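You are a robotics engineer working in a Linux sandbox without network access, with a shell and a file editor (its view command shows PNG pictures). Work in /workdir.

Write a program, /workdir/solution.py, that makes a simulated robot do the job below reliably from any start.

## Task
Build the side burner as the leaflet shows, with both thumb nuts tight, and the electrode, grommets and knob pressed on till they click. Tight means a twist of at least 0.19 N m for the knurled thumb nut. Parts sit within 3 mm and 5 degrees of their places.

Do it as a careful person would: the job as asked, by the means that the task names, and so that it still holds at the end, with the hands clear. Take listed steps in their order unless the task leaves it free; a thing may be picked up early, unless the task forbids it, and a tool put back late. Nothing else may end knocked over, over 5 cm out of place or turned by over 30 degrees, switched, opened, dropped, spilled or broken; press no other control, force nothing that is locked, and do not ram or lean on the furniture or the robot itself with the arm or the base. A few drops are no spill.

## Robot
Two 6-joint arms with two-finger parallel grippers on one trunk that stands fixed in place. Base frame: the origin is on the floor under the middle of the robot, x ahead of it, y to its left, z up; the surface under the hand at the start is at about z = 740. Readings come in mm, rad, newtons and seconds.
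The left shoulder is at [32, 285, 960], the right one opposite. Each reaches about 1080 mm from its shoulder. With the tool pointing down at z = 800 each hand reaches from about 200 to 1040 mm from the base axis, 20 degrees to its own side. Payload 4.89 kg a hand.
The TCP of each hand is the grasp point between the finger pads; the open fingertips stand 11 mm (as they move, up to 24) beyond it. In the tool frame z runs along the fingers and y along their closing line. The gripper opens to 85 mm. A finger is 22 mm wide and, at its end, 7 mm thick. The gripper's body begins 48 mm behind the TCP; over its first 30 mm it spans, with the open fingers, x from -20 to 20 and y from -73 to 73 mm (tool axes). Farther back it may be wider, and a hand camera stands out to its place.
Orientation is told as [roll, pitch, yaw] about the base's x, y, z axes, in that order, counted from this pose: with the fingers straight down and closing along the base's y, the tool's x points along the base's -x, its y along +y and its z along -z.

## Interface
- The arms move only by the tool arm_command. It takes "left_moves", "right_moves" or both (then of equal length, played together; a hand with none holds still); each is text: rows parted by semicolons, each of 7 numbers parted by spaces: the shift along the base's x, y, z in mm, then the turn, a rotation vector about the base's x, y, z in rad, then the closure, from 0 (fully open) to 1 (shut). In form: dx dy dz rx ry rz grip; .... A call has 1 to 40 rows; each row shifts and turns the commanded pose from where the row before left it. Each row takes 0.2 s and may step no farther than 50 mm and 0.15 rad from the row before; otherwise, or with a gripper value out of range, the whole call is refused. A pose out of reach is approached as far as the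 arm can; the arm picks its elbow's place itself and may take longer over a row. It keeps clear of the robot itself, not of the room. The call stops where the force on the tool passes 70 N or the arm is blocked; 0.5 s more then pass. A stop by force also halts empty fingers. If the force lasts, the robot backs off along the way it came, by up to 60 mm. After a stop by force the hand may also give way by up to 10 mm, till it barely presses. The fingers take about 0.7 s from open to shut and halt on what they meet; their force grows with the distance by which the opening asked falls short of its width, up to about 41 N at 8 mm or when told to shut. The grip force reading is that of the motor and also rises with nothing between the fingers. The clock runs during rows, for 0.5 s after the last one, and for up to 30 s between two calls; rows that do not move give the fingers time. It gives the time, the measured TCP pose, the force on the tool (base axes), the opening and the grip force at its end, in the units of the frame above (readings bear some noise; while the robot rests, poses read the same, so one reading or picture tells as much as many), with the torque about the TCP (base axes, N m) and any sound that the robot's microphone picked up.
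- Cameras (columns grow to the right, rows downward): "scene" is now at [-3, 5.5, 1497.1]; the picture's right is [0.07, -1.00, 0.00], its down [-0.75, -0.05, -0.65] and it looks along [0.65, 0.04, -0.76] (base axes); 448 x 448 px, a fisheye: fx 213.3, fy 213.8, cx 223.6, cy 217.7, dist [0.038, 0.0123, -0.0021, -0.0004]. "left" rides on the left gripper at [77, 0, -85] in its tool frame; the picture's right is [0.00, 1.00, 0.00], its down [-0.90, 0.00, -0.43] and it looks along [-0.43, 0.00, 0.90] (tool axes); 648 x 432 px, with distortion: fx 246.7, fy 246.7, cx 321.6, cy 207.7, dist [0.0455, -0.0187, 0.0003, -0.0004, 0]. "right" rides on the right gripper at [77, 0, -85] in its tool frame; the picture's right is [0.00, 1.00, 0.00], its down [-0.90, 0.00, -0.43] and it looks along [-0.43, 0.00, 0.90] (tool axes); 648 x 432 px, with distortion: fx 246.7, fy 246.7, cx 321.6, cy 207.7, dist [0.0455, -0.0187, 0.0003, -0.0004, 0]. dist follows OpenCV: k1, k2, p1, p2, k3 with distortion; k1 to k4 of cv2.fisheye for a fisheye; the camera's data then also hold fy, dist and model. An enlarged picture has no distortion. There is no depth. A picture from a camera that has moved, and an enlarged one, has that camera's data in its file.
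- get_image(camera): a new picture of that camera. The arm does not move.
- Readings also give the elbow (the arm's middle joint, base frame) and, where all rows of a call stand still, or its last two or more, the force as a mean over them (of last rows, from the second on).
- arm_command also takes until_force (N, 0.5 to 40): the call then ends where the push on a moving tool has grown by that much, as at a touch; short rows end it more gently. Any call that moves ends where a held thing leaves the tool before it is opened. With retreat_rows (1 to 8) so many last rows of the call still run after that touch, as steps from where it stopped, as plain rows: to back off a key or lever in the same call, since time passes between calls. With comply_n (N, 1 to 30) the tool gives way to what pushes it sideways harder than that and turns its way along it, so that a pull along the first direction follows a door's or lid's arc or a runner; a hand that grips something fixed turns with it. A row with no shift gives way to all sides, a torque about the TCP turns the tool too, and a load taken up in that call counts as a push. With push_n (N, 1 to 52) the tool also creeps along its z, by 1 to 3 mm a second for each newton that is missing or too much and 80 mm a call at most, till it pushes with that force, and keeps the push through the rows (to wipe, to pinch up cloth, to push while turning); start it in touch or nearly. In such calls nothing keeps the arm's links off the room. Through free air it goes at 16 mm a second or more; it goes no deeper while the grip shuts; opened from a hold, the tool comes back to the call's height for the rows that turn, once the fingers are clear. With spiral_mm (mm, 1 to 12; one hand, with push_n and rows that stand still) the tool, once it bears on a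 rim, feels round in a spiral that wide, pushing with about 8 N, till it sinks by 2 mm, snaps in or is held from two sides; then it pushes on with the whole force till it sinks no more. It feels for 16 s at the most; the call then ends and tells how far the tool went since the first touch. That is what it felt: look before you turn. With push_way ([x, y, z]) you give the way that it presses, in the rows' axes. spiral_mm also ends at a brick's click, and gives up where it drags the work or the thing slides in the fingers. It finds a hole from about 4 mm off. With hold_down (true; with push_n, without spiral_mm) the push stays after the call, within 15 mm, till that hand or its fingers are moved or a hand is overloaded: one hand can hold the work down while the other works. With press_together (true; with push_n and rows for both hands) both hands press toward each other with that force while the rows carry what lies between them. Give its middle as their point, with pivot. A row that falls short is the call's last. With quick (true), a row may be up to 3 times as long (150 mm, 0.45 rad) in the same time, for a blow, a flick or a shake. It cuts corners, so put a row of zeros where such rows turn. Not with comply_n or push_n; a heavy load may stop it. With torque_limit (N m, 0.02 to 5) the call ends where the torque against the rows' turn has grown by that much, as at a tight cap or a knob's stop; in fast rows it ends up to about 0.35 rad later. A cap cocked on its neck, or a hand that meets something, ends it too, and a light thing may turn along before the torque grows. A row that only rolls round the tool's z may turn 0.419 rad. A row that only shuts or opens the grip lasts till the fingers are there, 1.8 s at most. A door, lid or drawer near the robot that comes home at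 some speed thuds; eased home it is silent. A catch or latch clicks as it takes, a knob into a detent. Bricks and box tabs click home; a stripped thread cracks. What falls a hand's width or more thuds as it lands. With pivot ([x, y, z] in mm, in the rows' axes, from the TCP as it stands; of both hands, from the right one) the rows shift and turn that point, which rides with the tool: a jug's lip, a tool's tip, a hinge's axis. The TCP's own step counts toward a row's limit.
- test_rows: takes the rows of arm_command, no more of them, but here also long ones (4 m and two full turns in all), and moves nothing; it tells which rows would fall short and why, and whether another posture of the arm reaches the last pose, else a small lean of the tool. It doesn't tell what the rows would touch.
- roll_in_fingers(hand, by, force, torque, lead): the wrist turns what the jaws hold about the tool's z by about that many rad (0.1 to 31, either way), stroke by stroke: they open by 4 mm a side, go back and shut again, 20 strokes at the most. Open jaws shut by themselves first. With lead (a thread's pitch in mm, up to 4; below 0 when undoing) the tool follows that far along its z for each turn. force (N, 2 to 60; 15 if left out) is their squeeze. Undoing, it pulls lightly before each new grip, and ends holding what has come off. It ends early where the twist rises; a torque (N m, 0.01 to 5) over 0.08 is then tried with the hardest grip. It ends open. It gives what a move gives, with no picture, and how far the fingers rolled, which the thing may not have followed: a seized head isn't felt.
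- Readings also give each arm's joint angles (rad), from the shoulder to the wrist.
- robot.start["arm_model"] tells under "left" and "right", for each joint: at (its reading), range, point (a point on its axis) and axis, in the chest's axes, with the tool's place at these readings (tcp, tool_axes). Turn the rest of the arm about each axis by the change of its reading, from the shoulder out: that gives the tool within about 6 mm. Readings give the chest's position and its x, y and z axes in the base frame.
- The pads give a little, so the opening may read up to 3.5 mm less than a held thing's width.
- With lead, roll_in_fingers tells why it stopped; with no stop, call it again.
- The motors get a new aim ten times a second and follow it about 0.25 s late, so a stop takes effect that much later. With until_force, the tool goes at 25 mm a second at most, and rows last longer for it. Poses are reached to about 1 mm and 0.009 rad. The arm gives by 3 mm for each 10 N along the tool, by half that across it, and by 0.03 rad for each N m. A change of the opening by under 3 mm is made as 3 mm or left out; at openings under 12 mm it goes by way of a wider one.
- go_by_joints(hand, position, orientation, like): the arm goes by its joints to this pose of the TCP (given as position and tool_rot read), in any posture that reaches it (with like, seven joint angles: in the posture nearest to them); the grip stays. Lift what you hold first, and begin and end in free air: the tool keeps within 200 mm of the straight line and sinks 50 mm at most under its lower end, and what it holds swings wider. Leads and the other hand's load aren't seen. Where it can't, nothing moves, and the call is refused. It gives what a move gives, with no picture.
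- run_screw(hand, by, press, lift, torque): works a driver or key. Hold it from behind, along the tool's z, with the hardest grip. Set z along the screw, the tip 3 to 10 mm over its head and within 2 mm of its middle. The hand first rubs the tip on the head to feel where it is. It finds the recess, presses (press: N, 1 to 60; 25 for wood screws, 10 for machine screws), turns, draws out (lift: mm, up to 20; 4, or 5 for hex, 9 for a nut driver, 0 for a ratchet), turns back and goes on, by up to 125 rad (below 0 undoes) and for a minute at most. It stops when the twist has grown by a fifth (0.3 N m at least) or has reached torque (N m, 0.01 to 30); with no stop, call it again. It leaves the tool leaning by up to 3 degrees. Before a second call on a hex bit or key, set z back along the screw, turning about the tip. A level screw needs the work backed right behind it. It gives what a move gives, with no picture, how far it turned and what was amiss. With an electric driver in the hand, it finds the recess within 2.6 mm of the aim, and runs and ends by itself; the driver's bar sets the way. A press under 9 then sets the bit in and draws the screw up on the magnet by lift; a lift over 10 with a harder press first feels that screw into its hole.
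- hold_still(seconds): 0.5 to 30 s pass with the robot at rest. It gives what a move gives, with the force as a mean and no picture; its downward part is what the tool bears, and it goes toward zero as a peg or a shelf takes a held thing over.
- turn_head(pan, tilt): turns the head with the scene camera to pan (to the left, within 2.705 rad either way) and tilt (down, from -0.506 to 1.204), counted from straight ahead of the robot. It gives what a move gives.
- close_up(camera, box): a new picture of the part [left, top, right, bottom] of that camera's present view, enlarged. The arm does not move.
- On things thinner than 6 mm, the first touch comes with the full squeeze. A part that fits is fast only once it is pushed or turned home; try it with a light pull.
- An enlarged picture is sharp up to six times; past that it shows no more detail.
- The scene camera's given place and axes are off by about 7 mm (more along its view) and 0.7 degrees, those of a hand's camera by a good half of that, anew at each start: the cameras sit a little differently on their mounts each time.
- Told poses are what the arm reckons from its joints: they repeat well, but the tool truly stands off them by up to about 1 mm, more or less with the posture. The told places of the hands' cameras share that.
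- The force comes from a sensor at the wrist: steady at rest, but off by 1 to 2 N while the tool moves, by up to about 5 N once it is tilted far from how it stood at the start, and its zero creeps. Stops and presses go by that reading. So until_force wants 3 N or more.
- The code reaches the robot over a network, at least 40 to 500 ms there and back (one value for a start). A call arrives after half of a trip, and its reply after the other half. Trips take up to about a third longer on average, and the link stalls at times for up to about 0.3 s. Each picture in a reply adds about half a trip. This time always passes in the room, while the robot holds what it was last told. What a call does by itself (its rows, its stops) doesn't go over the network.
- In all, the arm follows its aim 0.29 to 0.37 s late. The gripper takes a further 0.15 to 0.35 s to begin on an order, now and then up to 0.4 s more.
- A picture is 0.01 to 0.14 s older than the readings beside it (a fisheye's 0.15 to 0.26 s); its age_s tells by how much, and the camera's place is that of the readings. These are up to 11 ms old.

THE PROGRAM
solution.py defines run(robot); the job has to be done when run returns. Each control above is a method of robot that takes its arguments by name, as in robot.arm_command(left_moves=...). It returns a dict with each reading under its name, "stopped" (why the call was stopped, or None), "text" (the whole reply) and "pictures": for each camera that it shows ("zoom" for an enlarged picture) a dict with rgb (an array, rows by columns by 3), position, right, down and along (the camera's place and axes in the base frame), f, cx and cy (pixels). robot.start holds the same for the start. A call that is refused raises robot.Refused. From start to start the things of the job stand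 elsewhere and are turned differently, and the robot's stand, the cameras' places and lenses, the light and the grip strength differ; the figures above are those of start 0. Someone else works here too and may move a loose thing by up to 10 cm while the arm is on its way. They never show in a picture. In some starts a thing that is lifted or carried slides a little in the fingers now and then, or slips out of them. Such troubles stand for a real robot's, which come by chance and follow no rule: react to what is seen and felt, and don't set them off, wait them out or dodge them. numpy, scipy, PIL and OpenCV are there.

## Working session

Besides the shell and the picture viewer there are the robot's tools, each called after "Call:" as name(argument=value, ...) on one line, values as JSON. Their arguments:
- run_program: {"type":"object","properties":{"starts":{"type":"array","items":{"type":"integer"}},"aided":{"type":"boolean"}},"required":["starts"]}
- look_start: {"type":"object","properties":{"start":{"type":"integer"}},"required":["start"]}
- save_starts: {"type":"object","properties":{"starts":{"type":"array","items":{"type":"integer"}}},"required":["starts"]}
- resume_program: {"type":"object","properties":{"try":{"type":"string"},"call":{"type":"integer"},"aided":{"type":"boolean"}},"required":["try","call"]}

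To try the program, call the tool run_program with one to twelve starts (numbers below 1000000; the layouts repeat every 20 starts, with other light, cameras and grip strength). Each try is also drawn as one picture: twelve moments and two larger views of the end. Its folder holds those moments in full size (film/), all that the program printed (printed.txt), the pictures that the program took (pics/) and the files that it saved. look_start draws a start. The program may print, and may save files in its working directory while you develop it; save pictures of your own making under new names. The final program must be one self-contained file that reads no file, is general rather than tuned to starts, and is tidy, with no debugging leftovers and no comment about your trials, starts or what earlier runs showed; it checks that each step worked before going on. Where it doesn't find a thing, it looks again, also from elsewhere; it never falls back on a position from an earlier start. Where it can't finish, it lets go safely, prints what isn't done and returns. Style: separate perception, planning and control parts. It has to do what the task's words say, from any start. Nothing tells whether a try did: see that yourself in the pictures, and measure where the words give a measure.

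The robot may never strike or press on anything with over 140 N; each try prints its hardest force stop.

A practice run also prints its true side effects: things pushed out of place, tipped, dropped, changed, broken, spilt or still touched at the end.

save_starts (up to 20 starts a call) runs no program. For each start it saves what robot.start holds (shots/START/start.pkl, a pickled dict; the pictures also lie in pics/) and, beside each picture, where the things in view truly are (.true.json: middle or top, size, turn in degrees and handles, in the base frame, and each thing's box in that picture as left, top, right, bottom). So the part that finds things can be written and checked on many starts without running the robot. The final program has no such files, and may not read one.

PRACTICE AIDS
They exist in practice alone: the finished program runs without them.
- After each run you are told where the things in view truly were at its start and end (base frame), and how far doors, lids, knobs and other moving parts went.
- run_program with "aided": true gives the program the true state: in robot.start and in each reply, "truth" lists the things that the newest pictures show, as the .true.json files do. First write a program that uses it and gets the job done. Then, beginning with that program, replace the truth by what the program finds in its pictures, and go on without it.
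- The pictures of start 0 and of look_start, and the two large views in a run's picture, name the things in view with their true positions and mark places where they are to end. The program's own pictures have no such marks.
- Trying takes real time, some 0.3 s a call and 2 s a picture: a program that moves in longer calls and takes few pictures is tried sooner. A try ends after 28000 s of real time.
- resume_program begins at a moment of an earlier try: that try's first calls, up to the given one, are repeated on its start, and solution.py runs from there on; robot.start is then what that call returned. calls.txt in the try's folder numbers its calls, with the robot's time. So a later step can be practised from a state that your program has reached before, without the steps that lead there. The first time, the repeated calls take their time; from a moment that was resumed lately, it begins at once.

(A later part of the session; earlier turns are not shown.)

```bash
cd /workdir/dev; cat src/30_find.py src/50_arm.py
```

```text
# ======================================================================================
# Perception: finding things
# ======================================================================================

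STEEP = 0.8   # a part that tilts more than this lies rather than stands


def table_tint_in(views):
    """The tint of the table, which is the greenest large surface in the views."""
    plan = Plan((330, -650), (1050, 650), TABLE_Z, 6.0)
    seen = np.vstack([drawn[valid] for drawn, valid in (plan.draw(view, tint(view.logs)) for view in views)])
    greenest = np.percentile(seen[:, 0], 15)
    return np.median(seen[np.abs(seen[:, 0] - greenest) < 0.03], 0)


class Outline:
    """What a view should show of a thing: edges, with the thing's colour inside them and another outside."""

    def __init__(self, view, kind, pose, others, cell):
        shape, eye = kind.shape, pose.local(view.eye)
        points, tangents = shape.edges(eye)
        stride = max(1, len(points) // 90)
        points, tangents = points[::stride], tangents[::stride]
        world = pose(points)
        seen = ~view.behind_fingers(world) & ~view.behind(others, world)
        points, tangents, world = points[seen], tangents[seen], world[seen]
        pixel = float(view.pixel_size(pose(kind.middle)))
        self.view, (self.maps, self.grain) = view, view.cues(cell / pixel)
        along = view.project(pose(points + 0.2 * tangents)) - view.project(world)
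        direction = np.round(np.arctan2(along[:, 0], -along[:, 1]) / math.pi * DIRECTIONS).astype(int) % DIRECTIONS
        self.points, self.layer, self.weight = world, direction, np.ones(len(world))
        if kind.colour in COLOURS:
            aside = unit(np.cross(tangents, eye - points)) * 1.6 * pixel * self.grain
            probes = np.vstack([points + aside, points - aside])
            rays = unit(probes - eye)
            inside = shape.hides(probes + rays * 2 * kind.radius, eye)
            weight = np.where(inside, 0.5, -0.5)
            if kind.shiny:
                depth = pose(probes)[:, 2] - pose(shape.skin)[:, 2].max() + 2.5
                weight *= ~inside | shape.hides(probes - rays * (depth / (rays @ pose.R[2]))[:, None], eye)
            self.points = np.vstack([world, pose(probes)])
            self.layer = np.r_[direction, np.full(len(probes), DIRECTIONS + COLOURS.index(kind.colour))]
            self.weight = np.r_[self.weight, weight]
        self.weight *= stride * shape.pitch / (pixel * self.grain)

    def evidence(self, shifts):
        """For each shift of the thing, what speaks for it less what speaks against it; and the most there could be."""
        pixels = self.view.project(self.points + shifts[:, None])
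        cells = np.clip(np.floor((pixels + 0.5) / self.grain) + 1, 0, vec(*self.maps.shape[1::-1]) - 1).astype(int)
        found = self.maps[cells[..., 1], cells[..., 0], self.layer]
        return found @ self.weight, (found != 0) @ np.abs(self.weight)


def grid(span, step, axes=(EX, EY)):
    """Shifts in a disc of the plane of the two axes."""
    ticks = step * np.arange(-(span // step), span // step + 1)
    return np.array([a * axes[0] + b * axes[1] for a in ticks for b in ticks if math.hypot(a, b) <= span + step / 2])


def search(kind, poses, shifts, views, others, cell):
    """Each of the poses at its best shift, with the evidence for it; the best first."""
    found = []
    for pose in poses:
        evidence = sum(Outline(view, kind, pose, others, cell).evidence(shifts)[0] for view in views)
        best = int(np.argmax(evidence))
        found.append((float(evidence[best]), pose.shifted(shifts[best])))
    return sorted(found, key=lambda pair: -pair[0])


def likeness(kind, pose, views, others, cell):
    """The evidence for the thing at this pose, and its share (-1 to 1) of the most there could be."""
    evidence, most = np.sum([Outline(view, kind, pose, others, cell).evidence(np.zeros((1, 3))) for view in views], 0)
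    return float(evidence[0]), float(evidence[0] / max(most[0], 6 * kind.radius / cell))


def rested(kind, axes, middle, floor):
    """The pose with these axes that has its middle over the given point and its lowest point on the floor."""
    place = middle - axes @ kind.middle
    return Pose((*place[:2], floor - (kind.shape.skin @ axes[2]).min()), axes)


def postures(kind, step, tilts):
    """The axes, about step apart, in which a thing of this kind may be found at these tilts."""
    if not kind.tumbles:
        return [spin(angle) for angle in (np.arange(0, 2 * math.pi / kind.sameness, step) if kind.sameness else [0])]
    counts = [max(1, round(2 * math.pi * math.sin(tilt) / step)) for tilt in tilts]
    return [spin(2 * math.pi * k / count) @ turn(EY * tilt) for tilt, count in zip(tilts, counts) for k in range(count)]


def floors_at(point, things, margin=12.0):
    """The heights on which a thing within margin of this point may rest."""
    floors = [TABLE_Z]
    for thing in things:
        if thing.kind in (PAN_KIND, BOARD_KIND):
            slab = thing.kind.shape.solids[0]
            top = thing.pose.p[2] + slab.high[2]
            local = thing.pose.local(point)[:2]
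            outside = np.maximum(slab.low[:2] - local, local - slab.high[:2]).max()
            floors = [top] if outside < -margin else floors + [top] if outside < margin else floors
    return floors


def best_views(views, point, others, count):
    """The views that show the point largest."""
    showing = [view for view in views if view.shows(point[None], others, 8)[0]]
    return sorted(showing, key=lambda view: norm(view.eye - point) / view.focal[0])[:count]


def turning(kind, pose):
    """The axes about which a turn of the thing can be seen, as long as it stays at rest."""
    return (UP,) if kind.sameness or abs(pose.axis[2]) < 0.99 else ()


def best_of(kind, poses, shifts, views, others, cell, freedoms_of):
    """The best of the poses, shifted and fitted to the views, as a thing; and the evidence for it."""
    rated = []
    for _, pose in search(kind, poses, shifts, views, others, cell)[:4]:
        pose, _ = fit_pose(kind, pose, views, freedoms_of(pose), (2 * cell, cell, 0.7 * cell, 0.7 * cell), others)
        rated.append((*likeness(kind, pose, views, others, 0.7 * cell), pose))
    evidence, share, pose = max(rated, key=lambda entry: entry[0])
    return Thing(kind, pose, share), evidence


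def place_near(kind, point, views, others, span, cell):
    """The thing of this kind that the views show best within span of the point."""
    step, shifts = np.clip(3.5 * cell / kind.radius, 0.1, 0.45), grid(span, cell)
    floors = floors_at(point, others)
    poses = [rested(kind, axes, point, floor) for axes in postures(kind, step, (0, math.pi / 2, math.pi))
             for floor in floors]
    thing, evidence = best_of(kind, poses, shifts, views, others, cell,
                              lambda pose: freedoms((EX, EY), turning(kind, pose), kind.radius))
    may_lean = kind.tumbles and len(views) > 1 and len(floors_at(point, others, kind.radius + 5)) > 1
    if may_lean and thing.score > -0.15:
        poses = [rested(kind, axes, point, TABLE_Z + 1) for axes in postures(kind, 0.45, (0.5, 1.0, 2.1, 2.6))]
        leaning, more = best_of(kind, poses, shifts, views, others, cell,
                                lambda pose: freedoms(np.eye(3), pose.R.T[:2], kind.radius))
        if more > max(evidence, 0) * 1.15 + 10:
            return leaning
    return thing


class TableMap:
    """The views' colours, redrawn from above and merged."""

    def __init__(self, views, others, z=TABLE_Z + 12):
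        self.plan = Plan((280, -760), (1160, 760), z, 3.0)
        self.views, self.others = views, others
        merged = self.merge(self.plan, [np.dstack(list(view.colours().values())) for view in views])
        self.colours = dict(zip(COLOURS, np.moveaxis(merged, -1, 0)))
        _, labels, stats, _ = cv2.connectedComponentsWithStats((self.colours["table"] > 0.6).astype(np.uint8))
        green = np.argwhere(labels == 1 + np.argmax(stats[1:, cv2.CC_STAT_AREA]))[:, ::-1]
        whole = cv2.fillConvexPoly(np.zeros(labels.shape, np.uint8), cv2.convexHull(green.astype(np.int32)), 1)
        self.on_table = cv2.erode(whole, np.ones((11, 11)), borderValue=0)
        for thing in others:
            if thing.kind is LEAFLET_KIND:
                behind = self.plan.cells(thing.pose([(-3, -214, 0), (-3, 214, 0), (600, 214, 0), (600, -214, 0)]))
                cv2.fillConvexPoly(self.on_table, np.round(behind).astype(np.int32), 0)

    def merge(self, plan, images):
        total, weights = 0.0, 1e-3
        for view, image in zip(self.views, images):
            drawn, valid = plan.draw(view, image)
            valid[valid] = ~view.behind(self.others, plan.points[valid])
            weight = (valid * (300 / np.linalg.norm(plan.points - view.eye, axis=-1)) ** 4)[..., None]
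            total, weights = total + weight * drawn.reshape(valid.shape + (-1,)), weights + weight
        return (total / weights).astype(np.float32)

    def spots(self, colour, radius, count, taken=()):
        """Points around which, within radius, there is most of the colour."""
        present = self.colours[colour] * self.on_table
        for thing in taken:
            for column, row in np.unique(np.round(self.plan.cells(thing.skin)).astype(int), axis=0):
                cv2.circle(present, (column, row), 2, 0, -1)
        cells = round(radius / self.plan.cell)
        disc = cv2.getStructuringElement(cv2.MORPH_ELLIPSE, (2 * cells + 1, 2 * cells + 1)).astype(np.float32)
        cover = cv2.GaussianBlur(cv2.filter2D(present, -1, disc / disc.sum()), (0, 0), 0.25 * cells)
        cover -= 0.7 * cv2.GaussianBlur(present, (0, 0), 2 * cells)
        points = []
        while len(points) < count and cover.max() > 0.04:
            peak = np.unravel_index(np.argmax(cover), cover.shape)[::-1]
            points.append(self.plan.place(peak))
            cv2.circle(cover, tuple(map(int, peak)), round(1.7 * cells), 0, -1)
        return points

    def guard_poses(self, count):
        """Poses at which thin bright lines, at the height of a wind guard's top edge, meet at a right angle."""
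        plan = Plan((280, -760), (1160, 760), TABLE_Z + GUARD_HEIGHT, 2.0)
        lines = []
        for view in self.views:
            shine = np.log(view.rgb.astype(np.float32) + 12) @ SHINE
            ridge = cv2.morphologyEx(cv2.GaussianBlur(shine, (0, 0), 0.6), cv2.MORPH_TOPHAT, np.ones((5, 5)))
            lines.append(cv2.GaussianBlur(np.clip(ridge / 0.2 - 0.25, 0, 1), (0, 0), 0.7))
        lines = self.merge(plan, lines)[..., 0]
        lines = cv2.morphologyEx(lines, cv2.MORPH_TOPHAT, np.ones((5, 5)))
        lines *= cv2.resize(self.on_table, lines.shape[::-1])
        length, quarter = round(GUARD_LEG / plan.cell), 30
        legs = []
        for k in range(4 * quarter):
            kernel = np.zeros((2 * length + 1, 2 * length + 1), np.uint8)
            end = length * (1 + heading(k / quarter * math.pi / 2)[:2])
            cv2.line(kernel, (length, length), tuple(map(int, np.round(end))), 255, 1, cv2.LINE_AA)
            legs.append(np.maximum(cv2.filter2D(lines, -1, np.float32(kernel / kernel.sum())), 0))
        corners = np.array([legs[k] * legs[(k + quarter) % len(legs)] for k in range(len(legs))])
        best, poses = corners.max(0), []
        for _ in range(count):
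            row, column = map(int, np.unravel_index(np.argmax(best), best.shape))
            angle = np.argmax(corners[:, row, column]) / quarter * math.pi / 2
            poses.append(Pose(plan.place((column, row)) - UP * GUARD_HEIGHT, spin(angle)))
            cv2.circle(best, (column, row), 12, 0, -1)
        return poses


def find_leaflet(views, pan):
    """The leaflet, which stands somewhere behind the pan and faces the robot."""
    poses = [Pose((pan.p[0] + 200, pan.p[1], TABLE_Z), spin(angle)) for angle in np.arange(-0.6, 0.61, 0.1)]
    others = [Thing(PAN_KIND, pan)]
    pose = search(LEAFLET_KIND, poses, grid(220, 12), views, others, 12)[0][1]
    pose, _ = fit_pose(LEAFLET_KIND, pose, views, freedoms((EX, EY), (UP,), 200), (20, 10, 5, 3), others)
    return Thing(LEAFLET_KIND, pose, likeness(LEAFLET_KIND, pose, views, others, 5)[1])


def overlapping(a, b):
    """Whether the two things can't both be there."""
    if norm(a.middle - b.middle) > a.kind.radius + b.kind.radius:
        return False
    small, large = sorted((a, b), key=lambda thing: thing.kind.radius)
    if small.kind is large.kind and norm(a.middle - b.middle) < 0.8 * a.kind.radius:
        return True
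    if large.kind in (PAN_KIND, BOARD_KIND):
        return large.kind.shape.solids[0].distance(large.pose.local(small.skin)).min() < -5
    return np.linalg.norm(large.skin - small.middle, axis=1).min() < 0.35 * min(small.kind.radius, 20)


def place_at_spot(kind, spot, views, others):
    """The thing of this kind that the views show best near a spot of its colour; None if none shows that place."""
    cell = np.clip(kind.radius / 25, 1.5, 5)
    showing = best_views(views, spot + UP * 5, others, 3)
    if not showing:
        return None
    thing = place_near(kind, spot, showing, others, np.clip(0.5 * kind.radius, 10, 35), cell)
    showing = best_views(views, thing.middle + UP * 5, others, 3)
    return Thing(kind, thing.pose, likeness(kind, thing.pose, showing, others, 0.7 * cell)[1]) if showing else None


def place_guard(pose, views, others):
    """A wind guard fitted to the views near this pose; None if none shows that place."""
    showing = best_views(views, pose(vec(20, 20, GUARD_HEIGHT)), others, 4)
    if not showing:
        return None
    pose, support = fit_pose(GUARD_KIND, pose, showing, LEVEL, (5, 2.5, 1.5), others)
    return Thing(GUARD_KIND, pose, support - 0.2)


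def find_things(views, table, known, wanted):
    """Looks for as many things of each kind as wanted says, besides the known ones. Gives those found."""
    things = list(known)
    for kind in sorted(wanted, key=lambda kind: -kind.radius):
        if kind is GUARD_KIND:
            candidates = [place_guard(pose, views, things) for pose in table.guard_poses(wanted[kind] + 3)]
        else:
            taken = [thing for thing in things if thing.kind.colour == kind.colour]
            spots = table.spots(kind.colour, kind.radius * (0.75 if kind.tumbles else 0.95), wanted[kind] + 3, taken)
            candidates = [place_at_spot(kind, spot, views, things) for spot in spots]
        count = 0
        for thing in sorted(filter(None, candidates), key=lambda thing: -thing.score):
            if DEBUG: print('   ',kind.name,thing.middle,round(thing.pose.tilt,2),round(thing.score,2))
            if count < wanted[kind] and thing.score > 0.05 and not any(overlapping(thing, other) for other in things):
                things.append(thing)
                count += 1
    return things[len(known):]


def with_pointer(pose, views):
    """A knob's pose, turned about its axis as its red pointer shows; None where that isn't seen."""
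    spots = grid(13, 0.25)
    points = pose(spots + UP * KNOB_TOP)
    red = np.zeros(len(spots))
    for view in views:
        if unit(view.eye - points[0]) @ pose.axis > 0.4:
            red += view.sample(view.colours()["red"], view.project(points)[None])[0] * ~view.behind_fingers(points)
    stripe = spots[red > 0.5 * max(red.max(), 0.8)]
    if len(stripe) < 120:
        return None
    along = np.linalg.eigh(np.cov(stripe.T))[1][:, -1]
    outward = unit(stripe.mean(0))
    return pose @ Pose(R=spin(bearing(-(along * np.sign(along @ outward) + outward))))


def examine(thing, views, others):
    """The thing as close views show it near its supposed place; None if it isn't there."""
    kind = thing.kind
    if kind is GUARD_KIND:
        pose, support = fit_pose(kind, thing.pose, views, LEVEL, (7, 4, 2, 1), others)
        return Thing(kind, pose, support) if support > 0.45 else None
    found = place_near(kind, thing.middle, views, others, 8, np.clip(kind.radius / 25, 0.8, 2.5))
    if found.score < 0.1:
        return None
    if kind.tumbles:
        axes = spin(bearing(found.pose.axis)) @ turn(EY * found.pose.tilt)
        found.pose = Pose(found.middle - axes @ kind.middle, axes)
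    if kind is KNOB_KIND and found.pose.tilt < STEEP:
        found.pose = with_pointer(found.pose, views)
    return found if found.pose else None


def confirm(thing, view, others):
    """The level shift that brings the thing to where the view shows it; None if it isn't near its place."""
    kind = thing.kind
    pose, support = fit_pose(kind, thing.pose, [view], freedoms((EX, EY)), (2.5, 1.5, 0.8), others, stiffness=1.0)
    seen = support - 0.3 if kind is GUARD_KIND else likeness(kind, pose, [view], others, 0.8)[1]
    if DEBUG: print('    confirm',(pose.p-thing.pose.p).round(2),round(support,2),round(seen,2))
    return pose.p - thing.pose.p if seen > 0 else None


def held_pose(thing, view):
    """Where the view shows a thing that is supposed to be in the fingers at its pose; None if it can't tell.

    Between the pads it can only have slid along them, and turned about the line on which they close.
    """
    kind, (across, closing, along) = thing.kind, view.tool.R.T
    free = freedoms((across, closing, along), (closing,), kind.radius)
    pose, support = fit_pose(kind, thing.pose, [view], free, (2.5, 1.5, 1, 0.7), stiffness=(2, 2, 2, 6))
    if kind is GUARD_KIND:
        if DEBUG: print('    held',view.tool.R.T@(pose.p-thing.pose.p),turn_of(pose.R@thing.pose.R.T)@closing,support)
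        return pose if support > 0.3 else None
    evidence, share = likeness(kind, pose, [view], (), 0.6)
    pad = thing.pose.local(view.tool(UP * 18))
    turned = [thing.pose.nudged(np.r_[0, 0, 0, closing * angle], pad) for angle in np.arange(-0.6, 0.61, 0.1)]
    slid, more = best_of(kind, turned, grid(12, 0.8, (across, along)), [view], (), 0.85, lambda _: free)
    if DEBUG: print('    held',*[(np.round(view.tool.R.T@(p(kind.middle)-thing.middle),2),round(turn_of(p.R@thing.pose.R.T)@closing,3),round(e),round(s,2)) for p,e,s in ((pose,evidence,share),(slid.pose,more,slid.score))])
    if slid.score > max(share, 0) + 0.12:
        return slid.pose
    return pose if share > -0.1 else None


def track_pan(scene, wide, close, others):
    """The pan's pose from a wide view, refined where a close view looks; None if it isn't near its place."""
    pose, support = fit_pose(PAN_KIND, scene.pan.pose, [wide], LEVEL, (6, 3, 1.5, 1), others, scene.filled)
    near, fit = fit_pose(PAN_KIND, pose, [close], freedoms((EX, EY)), (1.5, 1, 0.7), others, scene.filled, 3.0)
    if DEBUG: print('    pan',(pose.p-scene.pan.pose.p).round(2),round(pose.yaw-scene.pan.pose.yaw,4),round(support,2),(near.p-pose.p).round(2),round(fit,2))
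    return near if support > 0.22 else None


DEBUG = False

# ======================================================================================
# Planning
# ======================================================================================

LEAST_CLEARANCE = 1.5
LINK_RADIUS = 70.0
HOVER = 22.0        # how far above its first touch a part is held for a last look
CROSSING = 290.0    # how far a hand may go over to the other one's side


class Arm:
    """One arm's kinematics, in the posture family that it starts in."""

    def __init__(self, model, chest):
        moving = [k for k, axis in enumerate(model["axis"]) if norm(axis) > 0.5]
        self.rest = np.array(model["at"])[moving]
        self.limits = np.array(model["range"])[moving]
        self.points = chest(np.array(model["point"])[moving])
        self.axes = unit(np.array(model["axis"])[moving] @ chest.R.T)
        self.tool = chest @ Pose(model["tcp"], np.array(model["tool_axes"]).T)
        self.hub = self.points[0]
        self.side = math.copysign(1, self.hub[1])

    def forward(self, joints):
        """The tool's pose, and each joint's point and axis."""
        moved, points, axes = Pose(), [], []
        for point, axis, angle in zip(self.points, self.axes, joints - self.rest):
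            points.append(moved(point))
            axes.append(moved.R @ axis)
            R = turn(axis * angle)
            moved = moved @ Pose(point - R @ point, R)
        return moved @ self.tool, np.array(points), np.array(axes)

    def joints_for(self, pose, margin=0.06):
        """The joint angles that reach the pose with some room left at every joint, or None."""
        if pose.p[1] * self.side < -CROSSING or norm(pose(UP * -242) - self.hub) > 980:
            return None
        joints = self.rest.copy()
        slew = wrap(bearing(pose.p - self.hub) - bearing(self.tool.p - self.hub))
        joints[0] += slew * self.axes[0, 2]
        joints[5] += (yaw_and_lean(pose.R)[0] - yaw_and_lean(self.tool.R)[0] - slew) * self.axes[5, 2]
        for _ in range(25):
            tool, points, axes = self.forward(joints)
            error = np.r_[(pose.p - tool.p) / 300, turn_of(pose.R @ tool.R.T)]
            if norm(error) < 5e-4:
                joints[5] = wrap(joints[5])
                free = np.minimum(joints - self.limits[:, 0], self.limits[:, 1] - joints)
                upright_wrist = abs(math.sin(joints[4])) > 0.35
                return joints if free.min() > margin and free[2] > 0.2 and upright_wrist else None
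            slopes = np.c_[np.cross(axes, tool.p - points) / 300, axes].T
            step = np.linalg.solve(slopes.T @ slopes + 1e-3 * np.eye(6), slopes.T @ error)
            joints += step * min(1, 0.5 / np.abs(step).max())
        return None

    def within_reach(self, pose):
        """The pose, drawn toward the shoulder as far as the arm needs; None if that doesn't help."""
        inward = unit((self.hub - pose.p) * (1, 1, 0))
        nearer = (pose.shifted(inward * distance) for distance in range(0, 200, 10))
        return next((near for near in nearer if self.joints_for(near) is not None), None)

    def unwound_yaw(self, pose):
        """The tool's yaw, counted on so that a steady change between two poses stays in the wrist's range."""
        yaw = yaw_and_lean(pose.R)[0]
        joints = self.joints_for(pose, -0.2)
        if joints is None:
            return yaw
        rough = yaw_and_lean(self.tool.R)[0] + ((joints - self.rest) * self.axes[:, 2])[[0, 5]].sum()
        return rough + wrap(yaw - rough)

    def path(self, start, end, step=45.0, turn_step=0.13):
        """Poses along the straight line from start to end, easing in and out."""
        yaws = vec(self.unwound_yaw(start), self.unwound_yaw(end))
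        if norm(turn_of(end.R @ start.R.T)) < 0.3 and abs(yaws[1] - yaws[0]) > 4 and norm(end.p - start.p) < 20:
            yaws[1] = yaws[0] + wrap(yaws[1] - yaws[0])
        leans = [yaw_and_lean(pose.R)[1] for pose in (start, end)]
        length = max(norm(end.p - start.p) / step, (abs(yaws[1] - yaws[0]) + norm(leans[1] - leans[0])) / turn_step)
        count = max(1, math.ceil(length))
        speeds = np.r_[0.5, np.ones(count - 1), 0.5] if count > 1 else np.ones(1)
        return [Pose(start.p + part * (end.p - start.p),
                     tool_axes(yaws[0] + part * (yaws[1] - yaws[0]), leans[0] + part * (leans[1] - leans[0])))
                for part in np.cumsum(speeds) / speeds.sum()]
```

```bash
cd /workdir/dev; cat src/60_plan.py src/70_hand.py
```

```text
class Room:
    """The things that a hand has to keep clear of, as points on their surfaces."""

    def __init__(self, things):
        self.points = np.vstack([thing.skin for thing in things])

    def clearance(self, tool, blocks, beneath=0.8):
        """The least distance from blocks on the tool to the things. What lies wholly beneath them doesn't count."""
        low, high = np.array([block.low for block in blocks]), np.array([block.high for block in blocks])
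        upward = tool.R[2]
        lowest = tool.p[2] + np.minimum(low * upward, high * upward).sum(1).min()
        if lowest < TABLE_Z + 0.8:
            return lowest - TABLE_Z
        local = tool.local(self.points[self.points[:, 2] > lowest - beneath])
        local = local[((local > low.min(0) - 30) & (local < high.max(0) + 30)).all(1)][:, None]
        out = np.maximum(np.maximum(low - local, local - high), 0)
        return math.sqrt((out * out).sum(-1).min(initial=30.0 ** 2))

    def links_clear(self, arm, joints):
        """Whether the forearm and the wrist keep off the table and the things."""
        tool, points, _ = arm.forward(joints)
        chain = [points[2], points[3], points[4], tool(UP * -242), tool(UP * -190)]
        balls = np.vstack([np.linspace(a, b, 5) for a, b in zip(chain, chain[1:])])
        tall = self.points[self.points[:, 2] > balls[:, 2].min() - LINK_RADIUS]
        return balls[:, 2].min() > TABLE_Z + LINK_RADIUS and cdist(tall, balls).min(initial=np.inf) > LINK_RADIUS

    def allows(self, arm, tool, blocks, clearance):
        joints = arm.joints_for(tool)
        return (joints is not None and self.clearance(tool, blocks, clearance) >= clearance
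                and self.links_clear(arm, joints))

    def stance(self, arm, tool, blocks, rise):
        """The clearance of a hand that comes down by rise to this pose; 0 if the arm can't do that."""
        clearance = self.clearance(tool, blocks)
        for part in (0.3, 0.6, 1.0):
            if clearance > LEAST_CLEARANCE:
                clearance = min(clearance, self.clearance(tool.shifted(part * rise), blocks))
        if clearance > LEAST_CLEARANCE and arm.joints_for(tool.shifted(rise)) is not None:
            joints = arm.joints_for(tool)
            if joints is not None and self.links_clear(arm, joints):
                return clearance
        return 0.0

    def route(self, arm, start, end, blocks):
        """Poses that lead from start to end over or round the things, as low as may be; None if there is no way."""
        needed = min(15.0, *(self.clearance(pose, blocks, 15) - 1 for pose in (start, end)))
        for detour, lift in itertools.product((0, 110, 220), (0, 20, 45, 75, 110, 150)):
            z = max(start.p[2], end.p[2]) + lift
            corners = [Pose((*pose.p[:2], z), pose.R) for pose in (start, end)]
            if detour:
                x = max(start.p[0], end.p[0]) - detour
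                corners[1:1] = [Pose((min(pose.p[0], x), *pose.p[1:]), pose.R) for pose in corners]
            corners = [start, *(arm.within_reach(corner) for corner in corners), end]
            if None in corners:
                continue
            legs = [(a, b) for a, b in zip(corners, corners[1:]) if apart(a, b)]
            samples = [pose for a, b in legs for pose in arm.path(a, b, 12.0, 0.1)][:-1]
            if (all(self.clearance(pose, blocks, 15) >= needed for pose in samples)
                    and all(self.allows(arm, pose, blocks, 0) for pose in samples[::3])):
                return [b for _, b in legs]
        return None


def apart(a, b):
    return norm(a.p - b.p) > 0.05 or norm(turn_of(a.R @ b.R.T)) > 0.001


def hand_blocks(opening, closing_to=None):
    return finger_blocks(opening, closing_to) + BODY_BLOCKS


def load_block(kind, hold):
    """The room that a held part takes in the tool's frame; hold is the tool's pose in the part's frame."""
    local = hold.local(kind.shape.skin)
    return Block(local.min(0), local.max(0))


def viewpoints(hand, thing, others, count):
    """Poses of the tool from which its camera sees the thing well, from count directions."""
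    room, blocks = Room([thing, *others]), hand_blocks(FULL_OPENING)
    skin = thing.skin
    points = skin[skin[:, 2] >= thing.middle[2]]
    points = points[::max(1, len(points) // 60)]
    yaw = bearing(thing.middle - hand.arm.hub)
    height = 175 + 0.9 * thing.kind.radius
    options = []
    for back, side, lean in itertools.product((0, 0.35, 0.7, 1.0), (0, -0.35, 0.35), (0, 0.3, 0.6)):
        axes = tool_axes(yaw, heading(yaw - math.pi / 2) * lean)
        eye = thing.middle + height * (UP - back * heading(yaw) + side * heading(yaw + math.pi / 2))
        tool = Pose(eye - axes @ CAMERA_ON_TOOL.p, axes)
        seen = hand.camera_at(tool, FULL_OPENING).shows(points, others, 15).mean()
        options.append((seen - 0.15 * (lean + abs(back - 0.3) + 0.3 * abs(side)), eye, tool))
    chosen = {}
    for _, eye, tool in sorted(options, key=lambda option: -option[0]):
        if all(norm(eye - other) > 0.45 * height for other in chosen.values()):
            if len(chosen) < count and room.allows(hand.arm, tool, blocks, 15):
                chosen[tool] = eye
    return list(chosen)


@dataclass(eq=False)
class Goal:
    """Where to put a part: at pose or one of its turns, with the fingers above floor, coming down from rise above."""
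    pose: Pose
    turns: int
    floor: float
    rise: float
    seat: Seat = None

    @classmethod
    def of_seat(cls, seat, pan):
        pose = pan @ seat.pose
        return cls(pose, seat.turns, pose.p[2] + seat.floor, seat.depth + HOVER, seat)

    def variants(self, handle):
        level = np.eye(3) if self.pose.tilt < STEEP else handle.frame.R.T
        return [self.pose @ Pose(R=spin(2 * math.pi * k / self.turns) @ level) for k in range(self.turns)]


@dataclass(eq=False)
class Transfer:
    """One hand's way to take a thing to a goal; hold is the tool's pose in the thing's frame."""
    hand: object
    thing: Thing
    goal: Goal
    target: Pose
    hold: Pose
    width: float
    cost: float

    @property
    def opening(self):
        return opening_for(self.width)


def opening_for(width):
    return max(width + 10, 15.0)


def run_up(tool):
    """From a grasp back to where the hand waits before it."""
    return unit(UP - tool.axis) * 65


@functools.cache
def pad_choices(low, high, length, lean):
    """Places for the middle of a fingertip's end, how much of a handle the pad then covers, and of its middle line."""
    axes = tool_axes(0, EY * lean)
    tips = np.array([(x, 0, z) for x in np.arange(-15, 15.1, 0.5) for z in np.arange(low - 15, high + 15, 0.5)])
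    patch = np.array([[(x, 0, z) for z in np.linspace(low, high, 16)] for x in np.linspace(-0.5, 0.5, 5) * length])
    local = (patch - tips[:, None, None]) @ axes
    covered = (np.abs(local[..., 0]) < 10.8) & (local[..., 2] < 0) & (local[..., 2] > -34)
    aside, deep = local[..., 0].mean((1, 2)), -local[..., 2].mean((1, 2))
    return tips, covered.mean((1, 2)) * (high - low) - 0.01 * deep, covered[:, 2].mean(1) * (high - low), aside


def hold_on(handle, lean, floors, offset):
    """The tool's pose in the part's frame that covers most of the handle with the fingertips above each floor.

    floors pairs a pose of the part with a height. Also gives the length of the handle that the pads cover.
    """
    tips, cover, line, aside = pad_choices(handle.low, handle.high, max(handle.length, handle.width / 2), lean)
    axes = tool_axes(0, EY * lean)
    merit = cover - 0.15 * np.abs(aside - offset) - (abs(offset) > 0) * np.abs(aside - offset)
    for pose, floor in floors:
        frame = pose @ handle.frame
        upward = frame.R[2]
        droop = np.abs(upward @ axes)[:2] @ (11, opening_for(handle.width) / 2 + 7)
        merit = np.where(frame.p[2] + tips @ upward - droop >= floor, merit, -np.inf)
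    best = int(np.argmax(merit))
    hold = handle.frame @ Pose(tips[best] - axes[:, 2] * fingertip(handle.width), axes)
    return hold, line[best] if np.isfinite(merit[best]) else 0.0


def lean_of(axes):
    return math.acos(np.clip(-axes[2, 2], -1, 1))


def grasp_options(thing, goal):
    """Ways to hold the thing both where it is and at the goal, each with its cost; the cheapest first."""
    leans = [sign * lean for lean in (0, 0.2, 0.4, 0.52, 1.05, 1.17, 1.37) for sign in (1, -1)][1:] + [math.pi / 2]
    leans += [lean - math.copysign(math.pi, lean) for lean in leans]
    floor, options = thing.skin[:, 2].min() + 1.6, []
    steepest = 0.05 if goal.seat and goal.seat.fixing == "screw" else 1.1
    for handle in thing.kind.handles:
        target = goal.variants(handle)[0]
        for lean in leans:
            axes = handle.frame.R @ tool_axes(0, EY * lean)
            taking, putting = thing.pose.R @ axes, target.R @ axes
            if lean_of(taking) > 1.1 or lean_of(putting) > steepest or abs(taking[2, 1]) > 0.5:
                continue
            for higher, offset in ((0, 0), (0, 5), (0, -5), (BOARD_HEIGHT, 0)):
                hold, covered = hold_on(handle, lean, [(thing.pose, floor + higher), (target, goal.floor)], offset)
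                if covered >= 5:
                    cost = (5 * (lean_of(taking) + lean_of(putting)) + 8 * abs(taking[2, 1]) + handle.cost
                            + 0.5 * max(0, 10 - covered) + 0.6 * abs(offset) + 0.15 * higher)
                    options.append((cost, handle, hold))
    return sorted(options, key=lambda option: option[0])


def plan_transfer(hands, thing, goal, others):
    """The best way to take the thing to the goal in one grip; None if there is none."""
    room, best, judged = Room(others), None, {}

    def stance_cost(hand, tool, handle, rise):
        key = (hand.side, *np.round(np.r_[tool.p * 10, tool.R.ravel() * 100, rise]).astype(int))
        if key not in judged:
            clearance = room.stance(hand.arm, tool, hand_blocks(opening_for(handle.width), handle.width), rise)
            twist = abs(wrap(yaw_and_lean(tool.R)[0] - bearing(tool.p - hand.arm.hub)))
            judged[key] = (0.25 * max(0, 8 - clearance) ** 2 + 0.15 * twist ** 2 + norm(tool.p - hand.arm.hub) / 400
                           if clearance > LEAST_CLEARANCE else np.inf)
        return judged[key]

    for cost, handle, hold in grasp_options(thing, goal):
        for hand in hands:
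            if best and cost + 2 > best.cost:
                return best
            grasp = thing.pose @ hold
            so_far = cost + stance_cost(hand, grasp, handle, run_up(grasp))
            if so_far + 1 > (best.cost if best else 1e9) or hand.arm.joints_for(grasp.shifted(UP * 30)) is None:
                continue
            for target in goal.variants(handle):
                total = so_far + stance_cost(hand, target @ hold, handle, UP * goal.rise)
                if total < (best.cost if best else 1e9):
                    best = Transfer(hand, thing, goal, target, hold, handle.width, total)
    return best


def free_spots(scene, thing, count=3):
    """Roomy places on the table that both hands reach, to set a part down on."""
    points = Room(scene.around(thing)).points[::3, :2]
    inner = cv2.distanceTransform(scene.table.on_table, cv2.DIST_L2, 3) * scene.table.plan.cell
    spots = np.array(list(itertools.product(np.arange(380, 760, 20.0), np.arange(-460, 461, 20.0), [TABLE_Z])))
    columns, rows = np.round(scene.table.plan.cells(spots)).astype(int).T
    room = np.minimum(cdist(spots[:, :2], points).min(1), inner[rows, columns] + 20) - thing.kind.radius
    merit = np.minimum(room, 90) - 0.15 * np.maximum(np.abs(spots[:, 1]) - 150, 0) - 0.02 * np.abs(spots[:, 0] - 520)
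    chosen = []
    for k in np.argsort(-merit):
        if room[k] > 20 and all(norm(spots[k] - spot) > 130 for spot in chosen):
            chosen.append(spots[k])
    return chosen[:count]


def plan_step(hands, thing, seat, scene):
    """The next transfer on the thing's way to its seat: straight there, or to where it can be gripped better."""
    kind, others = thing.kind, scene.around(thing)
    final = Goal.of_seat(seat, scene.pan.pose)

    def to_seat(pose):
        only_from_upright = kind is not ELECTRODE_KIND
        if only_from_upright and pose.tilt > STEEP:
            return None
        return plan_transfer(hands, Thing(kind, pose), final, others)

    def on_table(axes, spot, turns):
        return Goal(rested(kind, axes, spot, TABLE_Z), turns, TABLE_Z + 1.6, 25.0)

    def to_feet(pose):
        return plan_transfer(hands, Thing(kind, pose), on_table(np.eye(3), pose(kind.middle), 24), others)

    direct = to_seat(thing.pose)
    if direct and direct.cost < 26:
        return replace(direct, thing=thing)
    angles = np.arange(12) * math.pi / 6
    keyed = seat.turns < 24 and thing.pose.tilt < STEEP
    standing = [(spin(angle), 1) for angle in angles] if keyed else [(np.eye(3), 24)]
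    lying = [(spin(angle) @ turn(EY * math.pi / 2), 2) for angle in angles] if kind.tumbles else []
    stages = [(lying, to_seat), (standing, to_seat)] if kind is ELECTRODE_KIND else [(standing, to_seat)]
    for choices, onward in (*stages, (lying, to_feet)):
        ways = []
        for spot in free_spots(scene, thing):
            for axes, turns in choices:
                goal = on_table(axes, spot, turns)
                then = onward(goal.pose)
                first = then and plan_transfer(hands, thing, goal, others)
                if first:
                    ways.append((first.cost + then.cost, then.cost, first))
            if ways:
                _, later, first = min(ways, key=lambda way: way[0])
                return replace(direct, thing=thing) if direct and direct.cost < later + 5 else first
    return direct and replace(direct, thing=thing)


# ======================================================================================
# Control
# ======================================================================================

class Trouble(Exception):
    """Something didn't go as planned; the step is tried anew."""


class Hand:
    """One arm with its gripper and camera. Its pose is kept in the frame of its camera's told places."""

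    def __init__(self, robot, side):
        start = robot.start
        self.robot, self.side, self.reply = robot, side, start
        self.arm = Arm(start["arm_model"][side], Pose(start["chest position"], np.array(start["chest axes"]).T))
        self.lens, self.mount, self.table_tint = start["pictures"][side], Pose(), None
        self.asked_opening = FULL_OPENING
        self.load = []
        self.first_view = View(self.lens, self.opening, self.mount, None)
        self.pose = self.first_view.tool
        self.offset = self.pose.p - self.reading("position")
        self.parking = Pose((400, self.arm.side * 540, 1020), tool_axes(0))
        self.parked = False

    def reading(self, name):
        return np.array(self.reply[f"{self.side}_{name}"], float)

    @property
    def opening(self):
        return float(self.reading("gripper_width"))

    @property
    def measured(self):
        axes = Rotation.from_euler("xyz", self.reading("tool_rot")).as_matrix() @ TOOL_DOWN
        return Pose(self.reading("position") + self.offset, axes)

    @property
    def blocks(self):
        return hand_blocks(*sorted((self.opening, self.asked_opening), reverse=True)) + self.load

    def heard(self, sound):
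        return sound in self.reply["text"]

    def follow(self, poses, **options):
        """Moves through the poses, one row each. Tells why it stopped, or None."""
        closure = min(1.0, max(0.0, 1 - self.asked_opening / FULL_OPENING))
        self.parked = False
        for first in range(0, len(poses), 40):
            rows = []
            for pose in poses[first:first + 40]:
                step = (*(pose.p - self.pose.p), *turn_of(pose.R @ self.pose.R.T), closure)
                rows.append(" ".join(f"{x:.5f}" for x in step))
                self.pose = pose
            self.reply = self.robot.arm_command(**{f"{self.side}_moves": ";".join(rows)}, **options)
            stop = self.reply["stopped"] or ("out of reach" if "out of reach" in self.reply["text"] else None)
            if stop or "push_n" in options:
                self.pose = self.measured
            if stop:
                return stop
        return None

    def move(self, *targets, speed=200.0, **options):
        poses = []
        for start, end in zip((self.pose, *targets), targets):
            poses += self.arm.path(start, end, speed * 0.2)
        return self.follow(poses, **options)

    def go(self, *targets, **options):
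        """A move that nothing should stop."""
        stop = self.move(*targets, **options)
        if stop:
            raise Trouble(f"the {self.side} hand was stopped: {stop}")

    def stay(self, rows=1, **options):
        return self.follow([self.pose] * rows, **options)

    def set_opening(self, opening):
        self.asked_opening = opening
        self.stay()

    def roll(self, **options):
        self.reply = self.robot.roll_in_fingers(hand=self.side, **options)
        self.pose, self.asked_opening = self.measured, self.opening

    def camera_at(self, tool, opening):
        return Camera(self.lens, tool, opening, self.mount)

    def look(self, points=None, border=4.0):
        """A picture; with points, an enlarged one of them."""
        if points is None:
            picture = self.robot.get_image(camera=self.side)["pictures"][self.side]
        else:
            camera = self.camera_at(self.pose, self.opening)
            pixels = camera.project(points)
            pad = border / float(camera.pixel_size(np.mean(points, 0)))
            low, high = pixels.min(0) - pad, pixels.max(0) + pad
            half = camera.size / 2 * np.clip(((high - low) / camera.size).max(), 1 / 6, 1)
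            middle = np.clip((low + high) / 2, half, camera.size - half)
            box = [int(round(x)) for x in (*(middle - half), *(middle + half))]
            picture = self.robot.close_up(camera=self.side, box=box)["pictures"]["zoom"]
        view = View(picture, self.opening, self.mount, self.table_tint)
        self.pose = view.tool
        self.offset = 0.5 * (self.offset + self.pose.p - self.reading("position"))
        return view
```

```bash
cd /workdir/dev; cat S.py t7.py t9.py t11.py build.py; echo ------; cat e8.py; echo -----; cat xl2.py; echo ----; cat e7.py
```

```text
import build as _b, glob as _g
for _f in sorted(_g.glob('/workdir/dev/src/*.py')): exec(compile(open(_f).read(),_f,'exec'))
import pickle, json, time
from mont import mont
np.set_printoptions(precision=3,suppress=True,linewidth=200)
def overlay(view,items,scale=1):
    im=cv2.resize(view.rgb[...,::-1].copy(),None,fx=scale,fy=scale,interpolation=cv2.INTER_CUBIC)
    for shape,pose in items:
        pts,_=shape.edges(pose.local(view.eye)); w=pose(pts)
        if len(w)==0: continue
        hid=view.behind_fingers(w)
        for (u,v),h in zip((view.project(w)+.5)*scale-.5,hid):
            if -5<u<5000 and -5<v<5000: cv2.circle(im,(int(round(u*16)),int(round(v*16))),12,(255,0,255) if h else (0,255,255),-1,cv2.LINE_AA,4)
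    return im
def load(run):
    log=pickle.load(open(f'/workdir/runs/{run}/log.pkl','rb')); out=[]
    for tag,side,pic,op,mp,mR in log:
        v=View(pic,op,Pose(mp,mR),None); v.tag=tag; v.side=side; v.opening=op; out.append(v)
    return out
def truths(run): return pickle.load(open(f'/workdir/runs/{run}/truth.pkl','rb'))
import glob as _gl
def runof(k): return sorted(p.split('/')[-1] for p in _gl.glob(f'/workdir/runs/01[234]_start{k}'))[-1]
import sys,os
os.environ['OMP_NUM_THREADS']='1';os.environ['OPENBLAS_NUM_THREADS']='1'
import S
from S import *
cv2.setNumThreads(1)
KINDS=[BOARD_KIND,BASE_KIND,NUT_KIND,ELECTRODE_KIND,GROMMET_KIND,RING_KIND,CAP_KIND,SUPPORT_KIND,GUARD_KIND,KNOB_KIND]
def prep(k):
    V=load(runof(k)); T=truths(runof(k))
    for side in('left','right'):
        mount=[v for v in V if v.side==side][-1]; mount=mount.told.inverse()@mount.pose
        tt=table_tint_in([v for v in V if v.side==side and v.tag in('survey',)])
        for v in V:
            if v.side==side: v.table_tint=tt; v.pose=v.told@mount
    W=[v for v in V if v.tag in('survey','cal')]
    pan=next(p for p in map(spot_pan,W) if p is not None); pan,_=fit_pose(PAN_KIND,pan,W[:6],LEVEL,(6,3,1.5))
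    return V,W,T,pan
def one(k):
    V,W,T,pan=prep(k); t0=time.time()
    leaf=find_leaflet([v for v in W if v.tag=='survey'],pan); t1=time.time()
    known=[Thing(PAN_KIND,pan),leaf]
    found=find_things(W,TableMap(W,known),known,{kd:kd.count for kd in KINDS}); t2=time.time()
    pickle.dump([(t.kind.name,t.pose.p,t.pose.R,t.score) for t in known+found],open(f'/tmp/scene{k}.pkl','wb'))
    out=f'L{k} {t1-t0:.0f}s {t2-t1:.0f}s'
    for th in [leaf]+found:
        n=th.kind.name.split()[-1]
        c=[t for t in T if t['name'].endswith(n)]
        t=min(c,key=lambda t:norm(th.middle-t['centre'])); e=norm((th.middle-t['centre'])[:2]); ez=th.middle[2]-t['centre'][2]; et=math.degrees(th.pose.tilt)-t['tilt']
        bad=e>4 or abs(ez)>3 or abs(et)>12
        out+=(f" {n[:4]}:{th.score:.2f}"+(f"[!{e:.0f},{ez:.0f},{et:.0f}]" if bad else '')) if bad or th.score<0.36 else ''
    for kd in KINDS:
        if sum(t.kind is kd for t in found)<kd.count: out+=' MISSING '+kd.name
    return out
if __name__=='__main__':
    ks=[int(a) for a in sys.argv[1:]] or range(20)
    if len(ks)==1: S.DEBUG=True; print(one(ks[0]))
    else:
        import multiprocessing as mp
        with mp.Pool(2) as p:
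            for r in p.imap(one,ks): print(r,flush=True)
from t7 import *
def scene(k):
    byname={kd.name:kd for kd in KINDS+[PAN_KIND,LEAFLET_KIND]}
    return [Thing(byname[n],Pose(p,R),s) for n,p,R,s in pickle.load(open(f'/tmp/scene{k}.pkl','rb'))]
if __name__=='__main__':
    ims=[]
    for k in (2,13,19):
        V,W,T,pan=prep(k); sc=scene(k)
        for g in [t for t in sc if t.kind is GUARD_KIND]:
            v=min([v for v in V if 'guard' in v.tag],key=lambda v:norm(g.middle[:2]-[float(x) for x in v.tag.split('@')[1].split(',')]))
            ims.append(overlay(v,[(GUARD,g.pose)]))
    b=[t for t in sc if t.kind is BOARD_KIND][0]
    x,y=np.meshgrid(np.arange(-162,162,.5),np.arange(-109,109,.5)); pts=b.pose(np.stack([x,y,0*x+14],-1))
    v=best_views(W,b.middle,[],1)[0]; im=v.sample(v.rgb,v.project(pts))[...,::-1].copy()
    for gx in range(-150,151,25): cv2.line(im,(324+2*gx,0),(324+2*gx,8),(0,0,255))
    for gy in range(-100,101,10): cv2.line(im,(0,218+2*gy),(8+8*(gy%50==0),218+2*gy),(0,0,255))
    ims+=[im,0*im]
    cv2.imwrite('/workdir/pics/m.png',np.vstack([np.hstack(ims[i:i+2]) for i in range(0,8,2)]))
    g=im.astype(float).mean(2); n,lab,st,c=cv2.connectedComponentsWithStats((g<np.median(g[150:280,150:500])*0.6).astype(np.uint8))
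    for s_,c_ in zip(st,c):
        if 30<s_[4]<1500: print((c_-(324,218))/2,s_[2:4]/2)
from t9 import *
class R_: pass
def hands(k):
    r=R_(); r.start=pickle.load(open(f'/workdir/shots/{k}/start.pkl','rb')); return [Hand(r,s) for s in('left','right')]
def one(k):
    H=hands(k); sc=scene(k); V,W,T,pan=prep(k)
    S_=Scene(sc[0].pose); S_.others=sc[1:]; S_.table=TableMap(W,sc[:2]); out=f'L{k}'; t00=time.time()
    for step in STEPS:
        for seat in step:
            th=min(S_.loose(seat.kind),key=lambda t:norm(t.middle-pan(seat.pose.p)))
            if th.kind.tumbles:
                axes=spin(bearing(th.pose.axis))@turn(EY*th.pose.tilt); th.pose=Pose(th.middle-axes@th.kind.middle,axes)
            o=''
            for i in range(4):
                t0=time.time(); tr=plan_step(H,th,seat,S_)
                if tr is None: o+=' NONE'; break
                g=th.pose@tr.hold; p=tr.target@tr.hold
                rt=Room(S_.around(th)).route(tr.hand.arm,g.shifted(UP*30),p.shifted(UP*tr.goal.rise),hand_blocks(tr.width)+[load_block(th.kind,tr.hold)])
                if tr.cost>7.5 or not tr.goal.seat or rt is None or i: o+=f" {tr.hand.side[0]}{tr.cost:.0f}({lean_of(g.R):.1f},{lean_of(p.R):.1f}){'' if rt else 'NOROUTE'}"+('' if tr.goal.seat else f'->{tr.target.p[:2].round()}T{tr.target.tilt:.1f}')+(f' {time.time()-t0:.0f}s' if time.time()-t0>4 else '')
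                if tr.goal.seat: break
                th.pose=tr.target
            if o: out+=' |'+th.kind.name.split()[-1][:4]+o
            S_.others.remove(th); S_.filled.append(seat)
    return out+f'  total {time.time()-t00:.0f}s'
if __name__=='__main__':
    import multiprocessing as mp
    with mp.Pool(2) as p:
        for r in p.imap(one,[int(a) for a in sys.argv[1:]] or range(20)): print(r,flush=True)
import glob,sys
def source(extra=()):
    return ''.join(open(f).read() for f in sorted(glob.glob('/workdir/dev/src/*.py')))+''.join('\n'+open(f).read() for f in extra)
if __name__=='__main__':
    open('/workdir/solution.py','w').write(source(sys.argv[1:]).rstrip('\n')+'\n')
------
TRUTH={}
def snap2(h,tag,points=None,border=4):
    real=h.robot
    class Spy:
        def get_image(self,**k): self.r=real.get_image(**k); return self.r
        def close_up(self,**k): self.r=real.close_up(**k); return self.r
    h.robot=Spy(); v=snap(h,tag,points,border)
    note(h.robot.r); h.robot=real
    return v
def note(r):
    for t in r.get('truth',[]): TRUTH[(t['name'],round(t['centre'][0]/3),round(t['centre'][1]/3))]=t
def reachable(h,pose):
    hub=h.arm.points[0]
    for pull in range(0,200,10):
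        p=pose.shifted(unit((hub-pose.p)*(1,1,0))*pull)
        if h.arm.joints_for(p) is not None: return p
def go(h,*ps):
    r=h.move(*ps)
    if r: print('STOP',r,h.reply['text'])
def run(robot):
    L,R=Hand(robot,'left'),Hand(robot,'right')
    note(robot.start)
    pan=spot_pan(L.first_view) or spot_pan(R.first_view)
    go(R,Pose([430,-520,1000],tool_axes(0)))
    for h,s in ((L,1),(R,-1)):
        mid=pan(vec(0,-20,0)); head=bearing(mid-h.arm.points[0]); views=[]
        for yaw,back,side,up in [(-2.1,50,0,260),(-2.1,10,0,160),(0,10,0,160),(0,60,130,240),(0,60,-130,240),(2.1,50,0,260),(2.1,10,0,160)]:
            yaw+=head
            go(h,reachable(h,camat(mid-heading(yaw)*back+heading(yaw+1.57)*side+UP*up,tool_axes(yaw)))); views.append(snap2(h,'cal'))
        h.mount,p2,sup=calibrate(views,pan); print('mount',h.mount.p.round(2),turn_of(h.mount.R).round(4),p2.p.round(2),p2.yaw,sup)
        for x,y,pitch in [(400,190,0),(590,190,0),(680,190,0.45),(760,450,0.2),(590,450,0),(400,450,0)]:
            go(h,reachable(h,camat(vec(x,s*y,1010),tool_axes(0,-EY*pitch)))); snap2(h,'survey')
        go(h,Pose([430,s*520,1000],tool_axes(0)))
    for h,s in ((L,1),(R,-1)):
        todo=[t for t in TRUTH.values() if any(k in t['name'] for k in ('grommet','nut','knob','electrode','guard','base','ring','cap','support')) and (t['centre'][1]>60)==(s>0) and abs(t['centre'][1])<680]
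        while todo:
            t=min(todo,key=lambda t:norm(vec(*t['centre'])-h.pose.p)); todo.remove(t)
            c=vec(*t['centre']); r=max(t['size'])/2
            yaw=bearing(c-h.arm.points[0])
            h.asked_opening=85
            p=reachable(h,Pose([c[0],c[1],865 if r<60 else 900],tool_axes(yaw)))
            go(h,Pose([min(h.pose.p[0],700),h.pose.p[1],h.pose.p[2]],h.pose.R),Pose([min(p.p[0],700),*p.p[1:]],p.R),p) if max(p.p[0],h.pose.p[0])>780 else go(h,p)
            snap2(h,t['name']+'@%d,%d'%tuple(c[:2]),c+np.array(list(itertools.product((-r,r),(-r,r),(-8,8)))),8)
        go(h,Pose([min(h.pose.p[0],700),h.pose.p[1],900],h.pose.R),Pose([430,s*520,1000],tool_axes(0)))
    savelog(); pickle.dump(list(TRUTH.values()),open('truth.pkl','wb'))
    print([(t['centre'],t['yaw'],t['size']) for t in TRUTH.values() if 'leaflet' in t['name']])
-----
import pickle
LOG=[]
def show(h,tag=''):
    st=h.reply
    extra=[l for l in st['text'].split('\n') if not l.startswith(('left_','right_','chest','head','time_s','left joints','right joints'))]
    print(tag,h.side,st['time_s'],h.measured.p.round(1),st[h.side+'_tool_rot'],'F',st[h.side+'_ft_force'],'T',st[h.side+'_torque'],'w',h.opening,st[h.side+'_grasp_force'],extra,flush=True)
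def truth(h,name):
    return [t for t in h.reply['truth'] if t['name'].endswith(name)]
def snap(h,tag,points=None,border=4):
    v=h.look(points,border)
    pic=dict(rgb=v.rgb,position=v.told.p,right=v.told.R[:,0],down=v.told.R[:,1],along=v.told.R[:,2],f=v.focal[0],fy=v.focal[1],cx=v.middle[0]+.5,cy=v.middle[1]+.5,dist=v.distortion)
    LOG.append((tag,h.side,pic,h.opening,h.mount.p,h.mount.R)); return v
def savelog(): pickle.dump(LOG,open('log.pkl','wb'))
def over(h,pose,z=900):
    zz=max(z,pose.p[2])
    h.move(Pose([*h.pose.p[:2],max(zz,h.pose.p[2])],h.pose.R),Pose([*pose.p[:2],zz],pose.R),pose)
def camat(p,R): return Pose(np.array(p)-R@CAMERA_PLACE,R)
----
def run(robot):
    print(robot.start.keys())
    st=dict(robot.start)
    import pickle
    s0=pickle.load(open('/workdir/shots/0/start.pkl','rb'))
    print(robot.start['text'])
    pics=dict(s0['pictures'])
    for side in ('left','right'):
        pics[side]=robot.get_image(camera=side)['pictures'][side]
    st['pictures']=pics
    for k in s0:
        if k not in st: st[k]=s0[k]
    robot.start=st
    R=Hand(robot,'right')
    print(R.pose.p)
    real=robot.arm_command
    def spy(**k):
        print(k); r=real(**k); print(r['text']); return r
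    robot.arm_command=spy
    over(R,Pose([500,-400,950],tool_axes(0)))
    show(R,'park')
```

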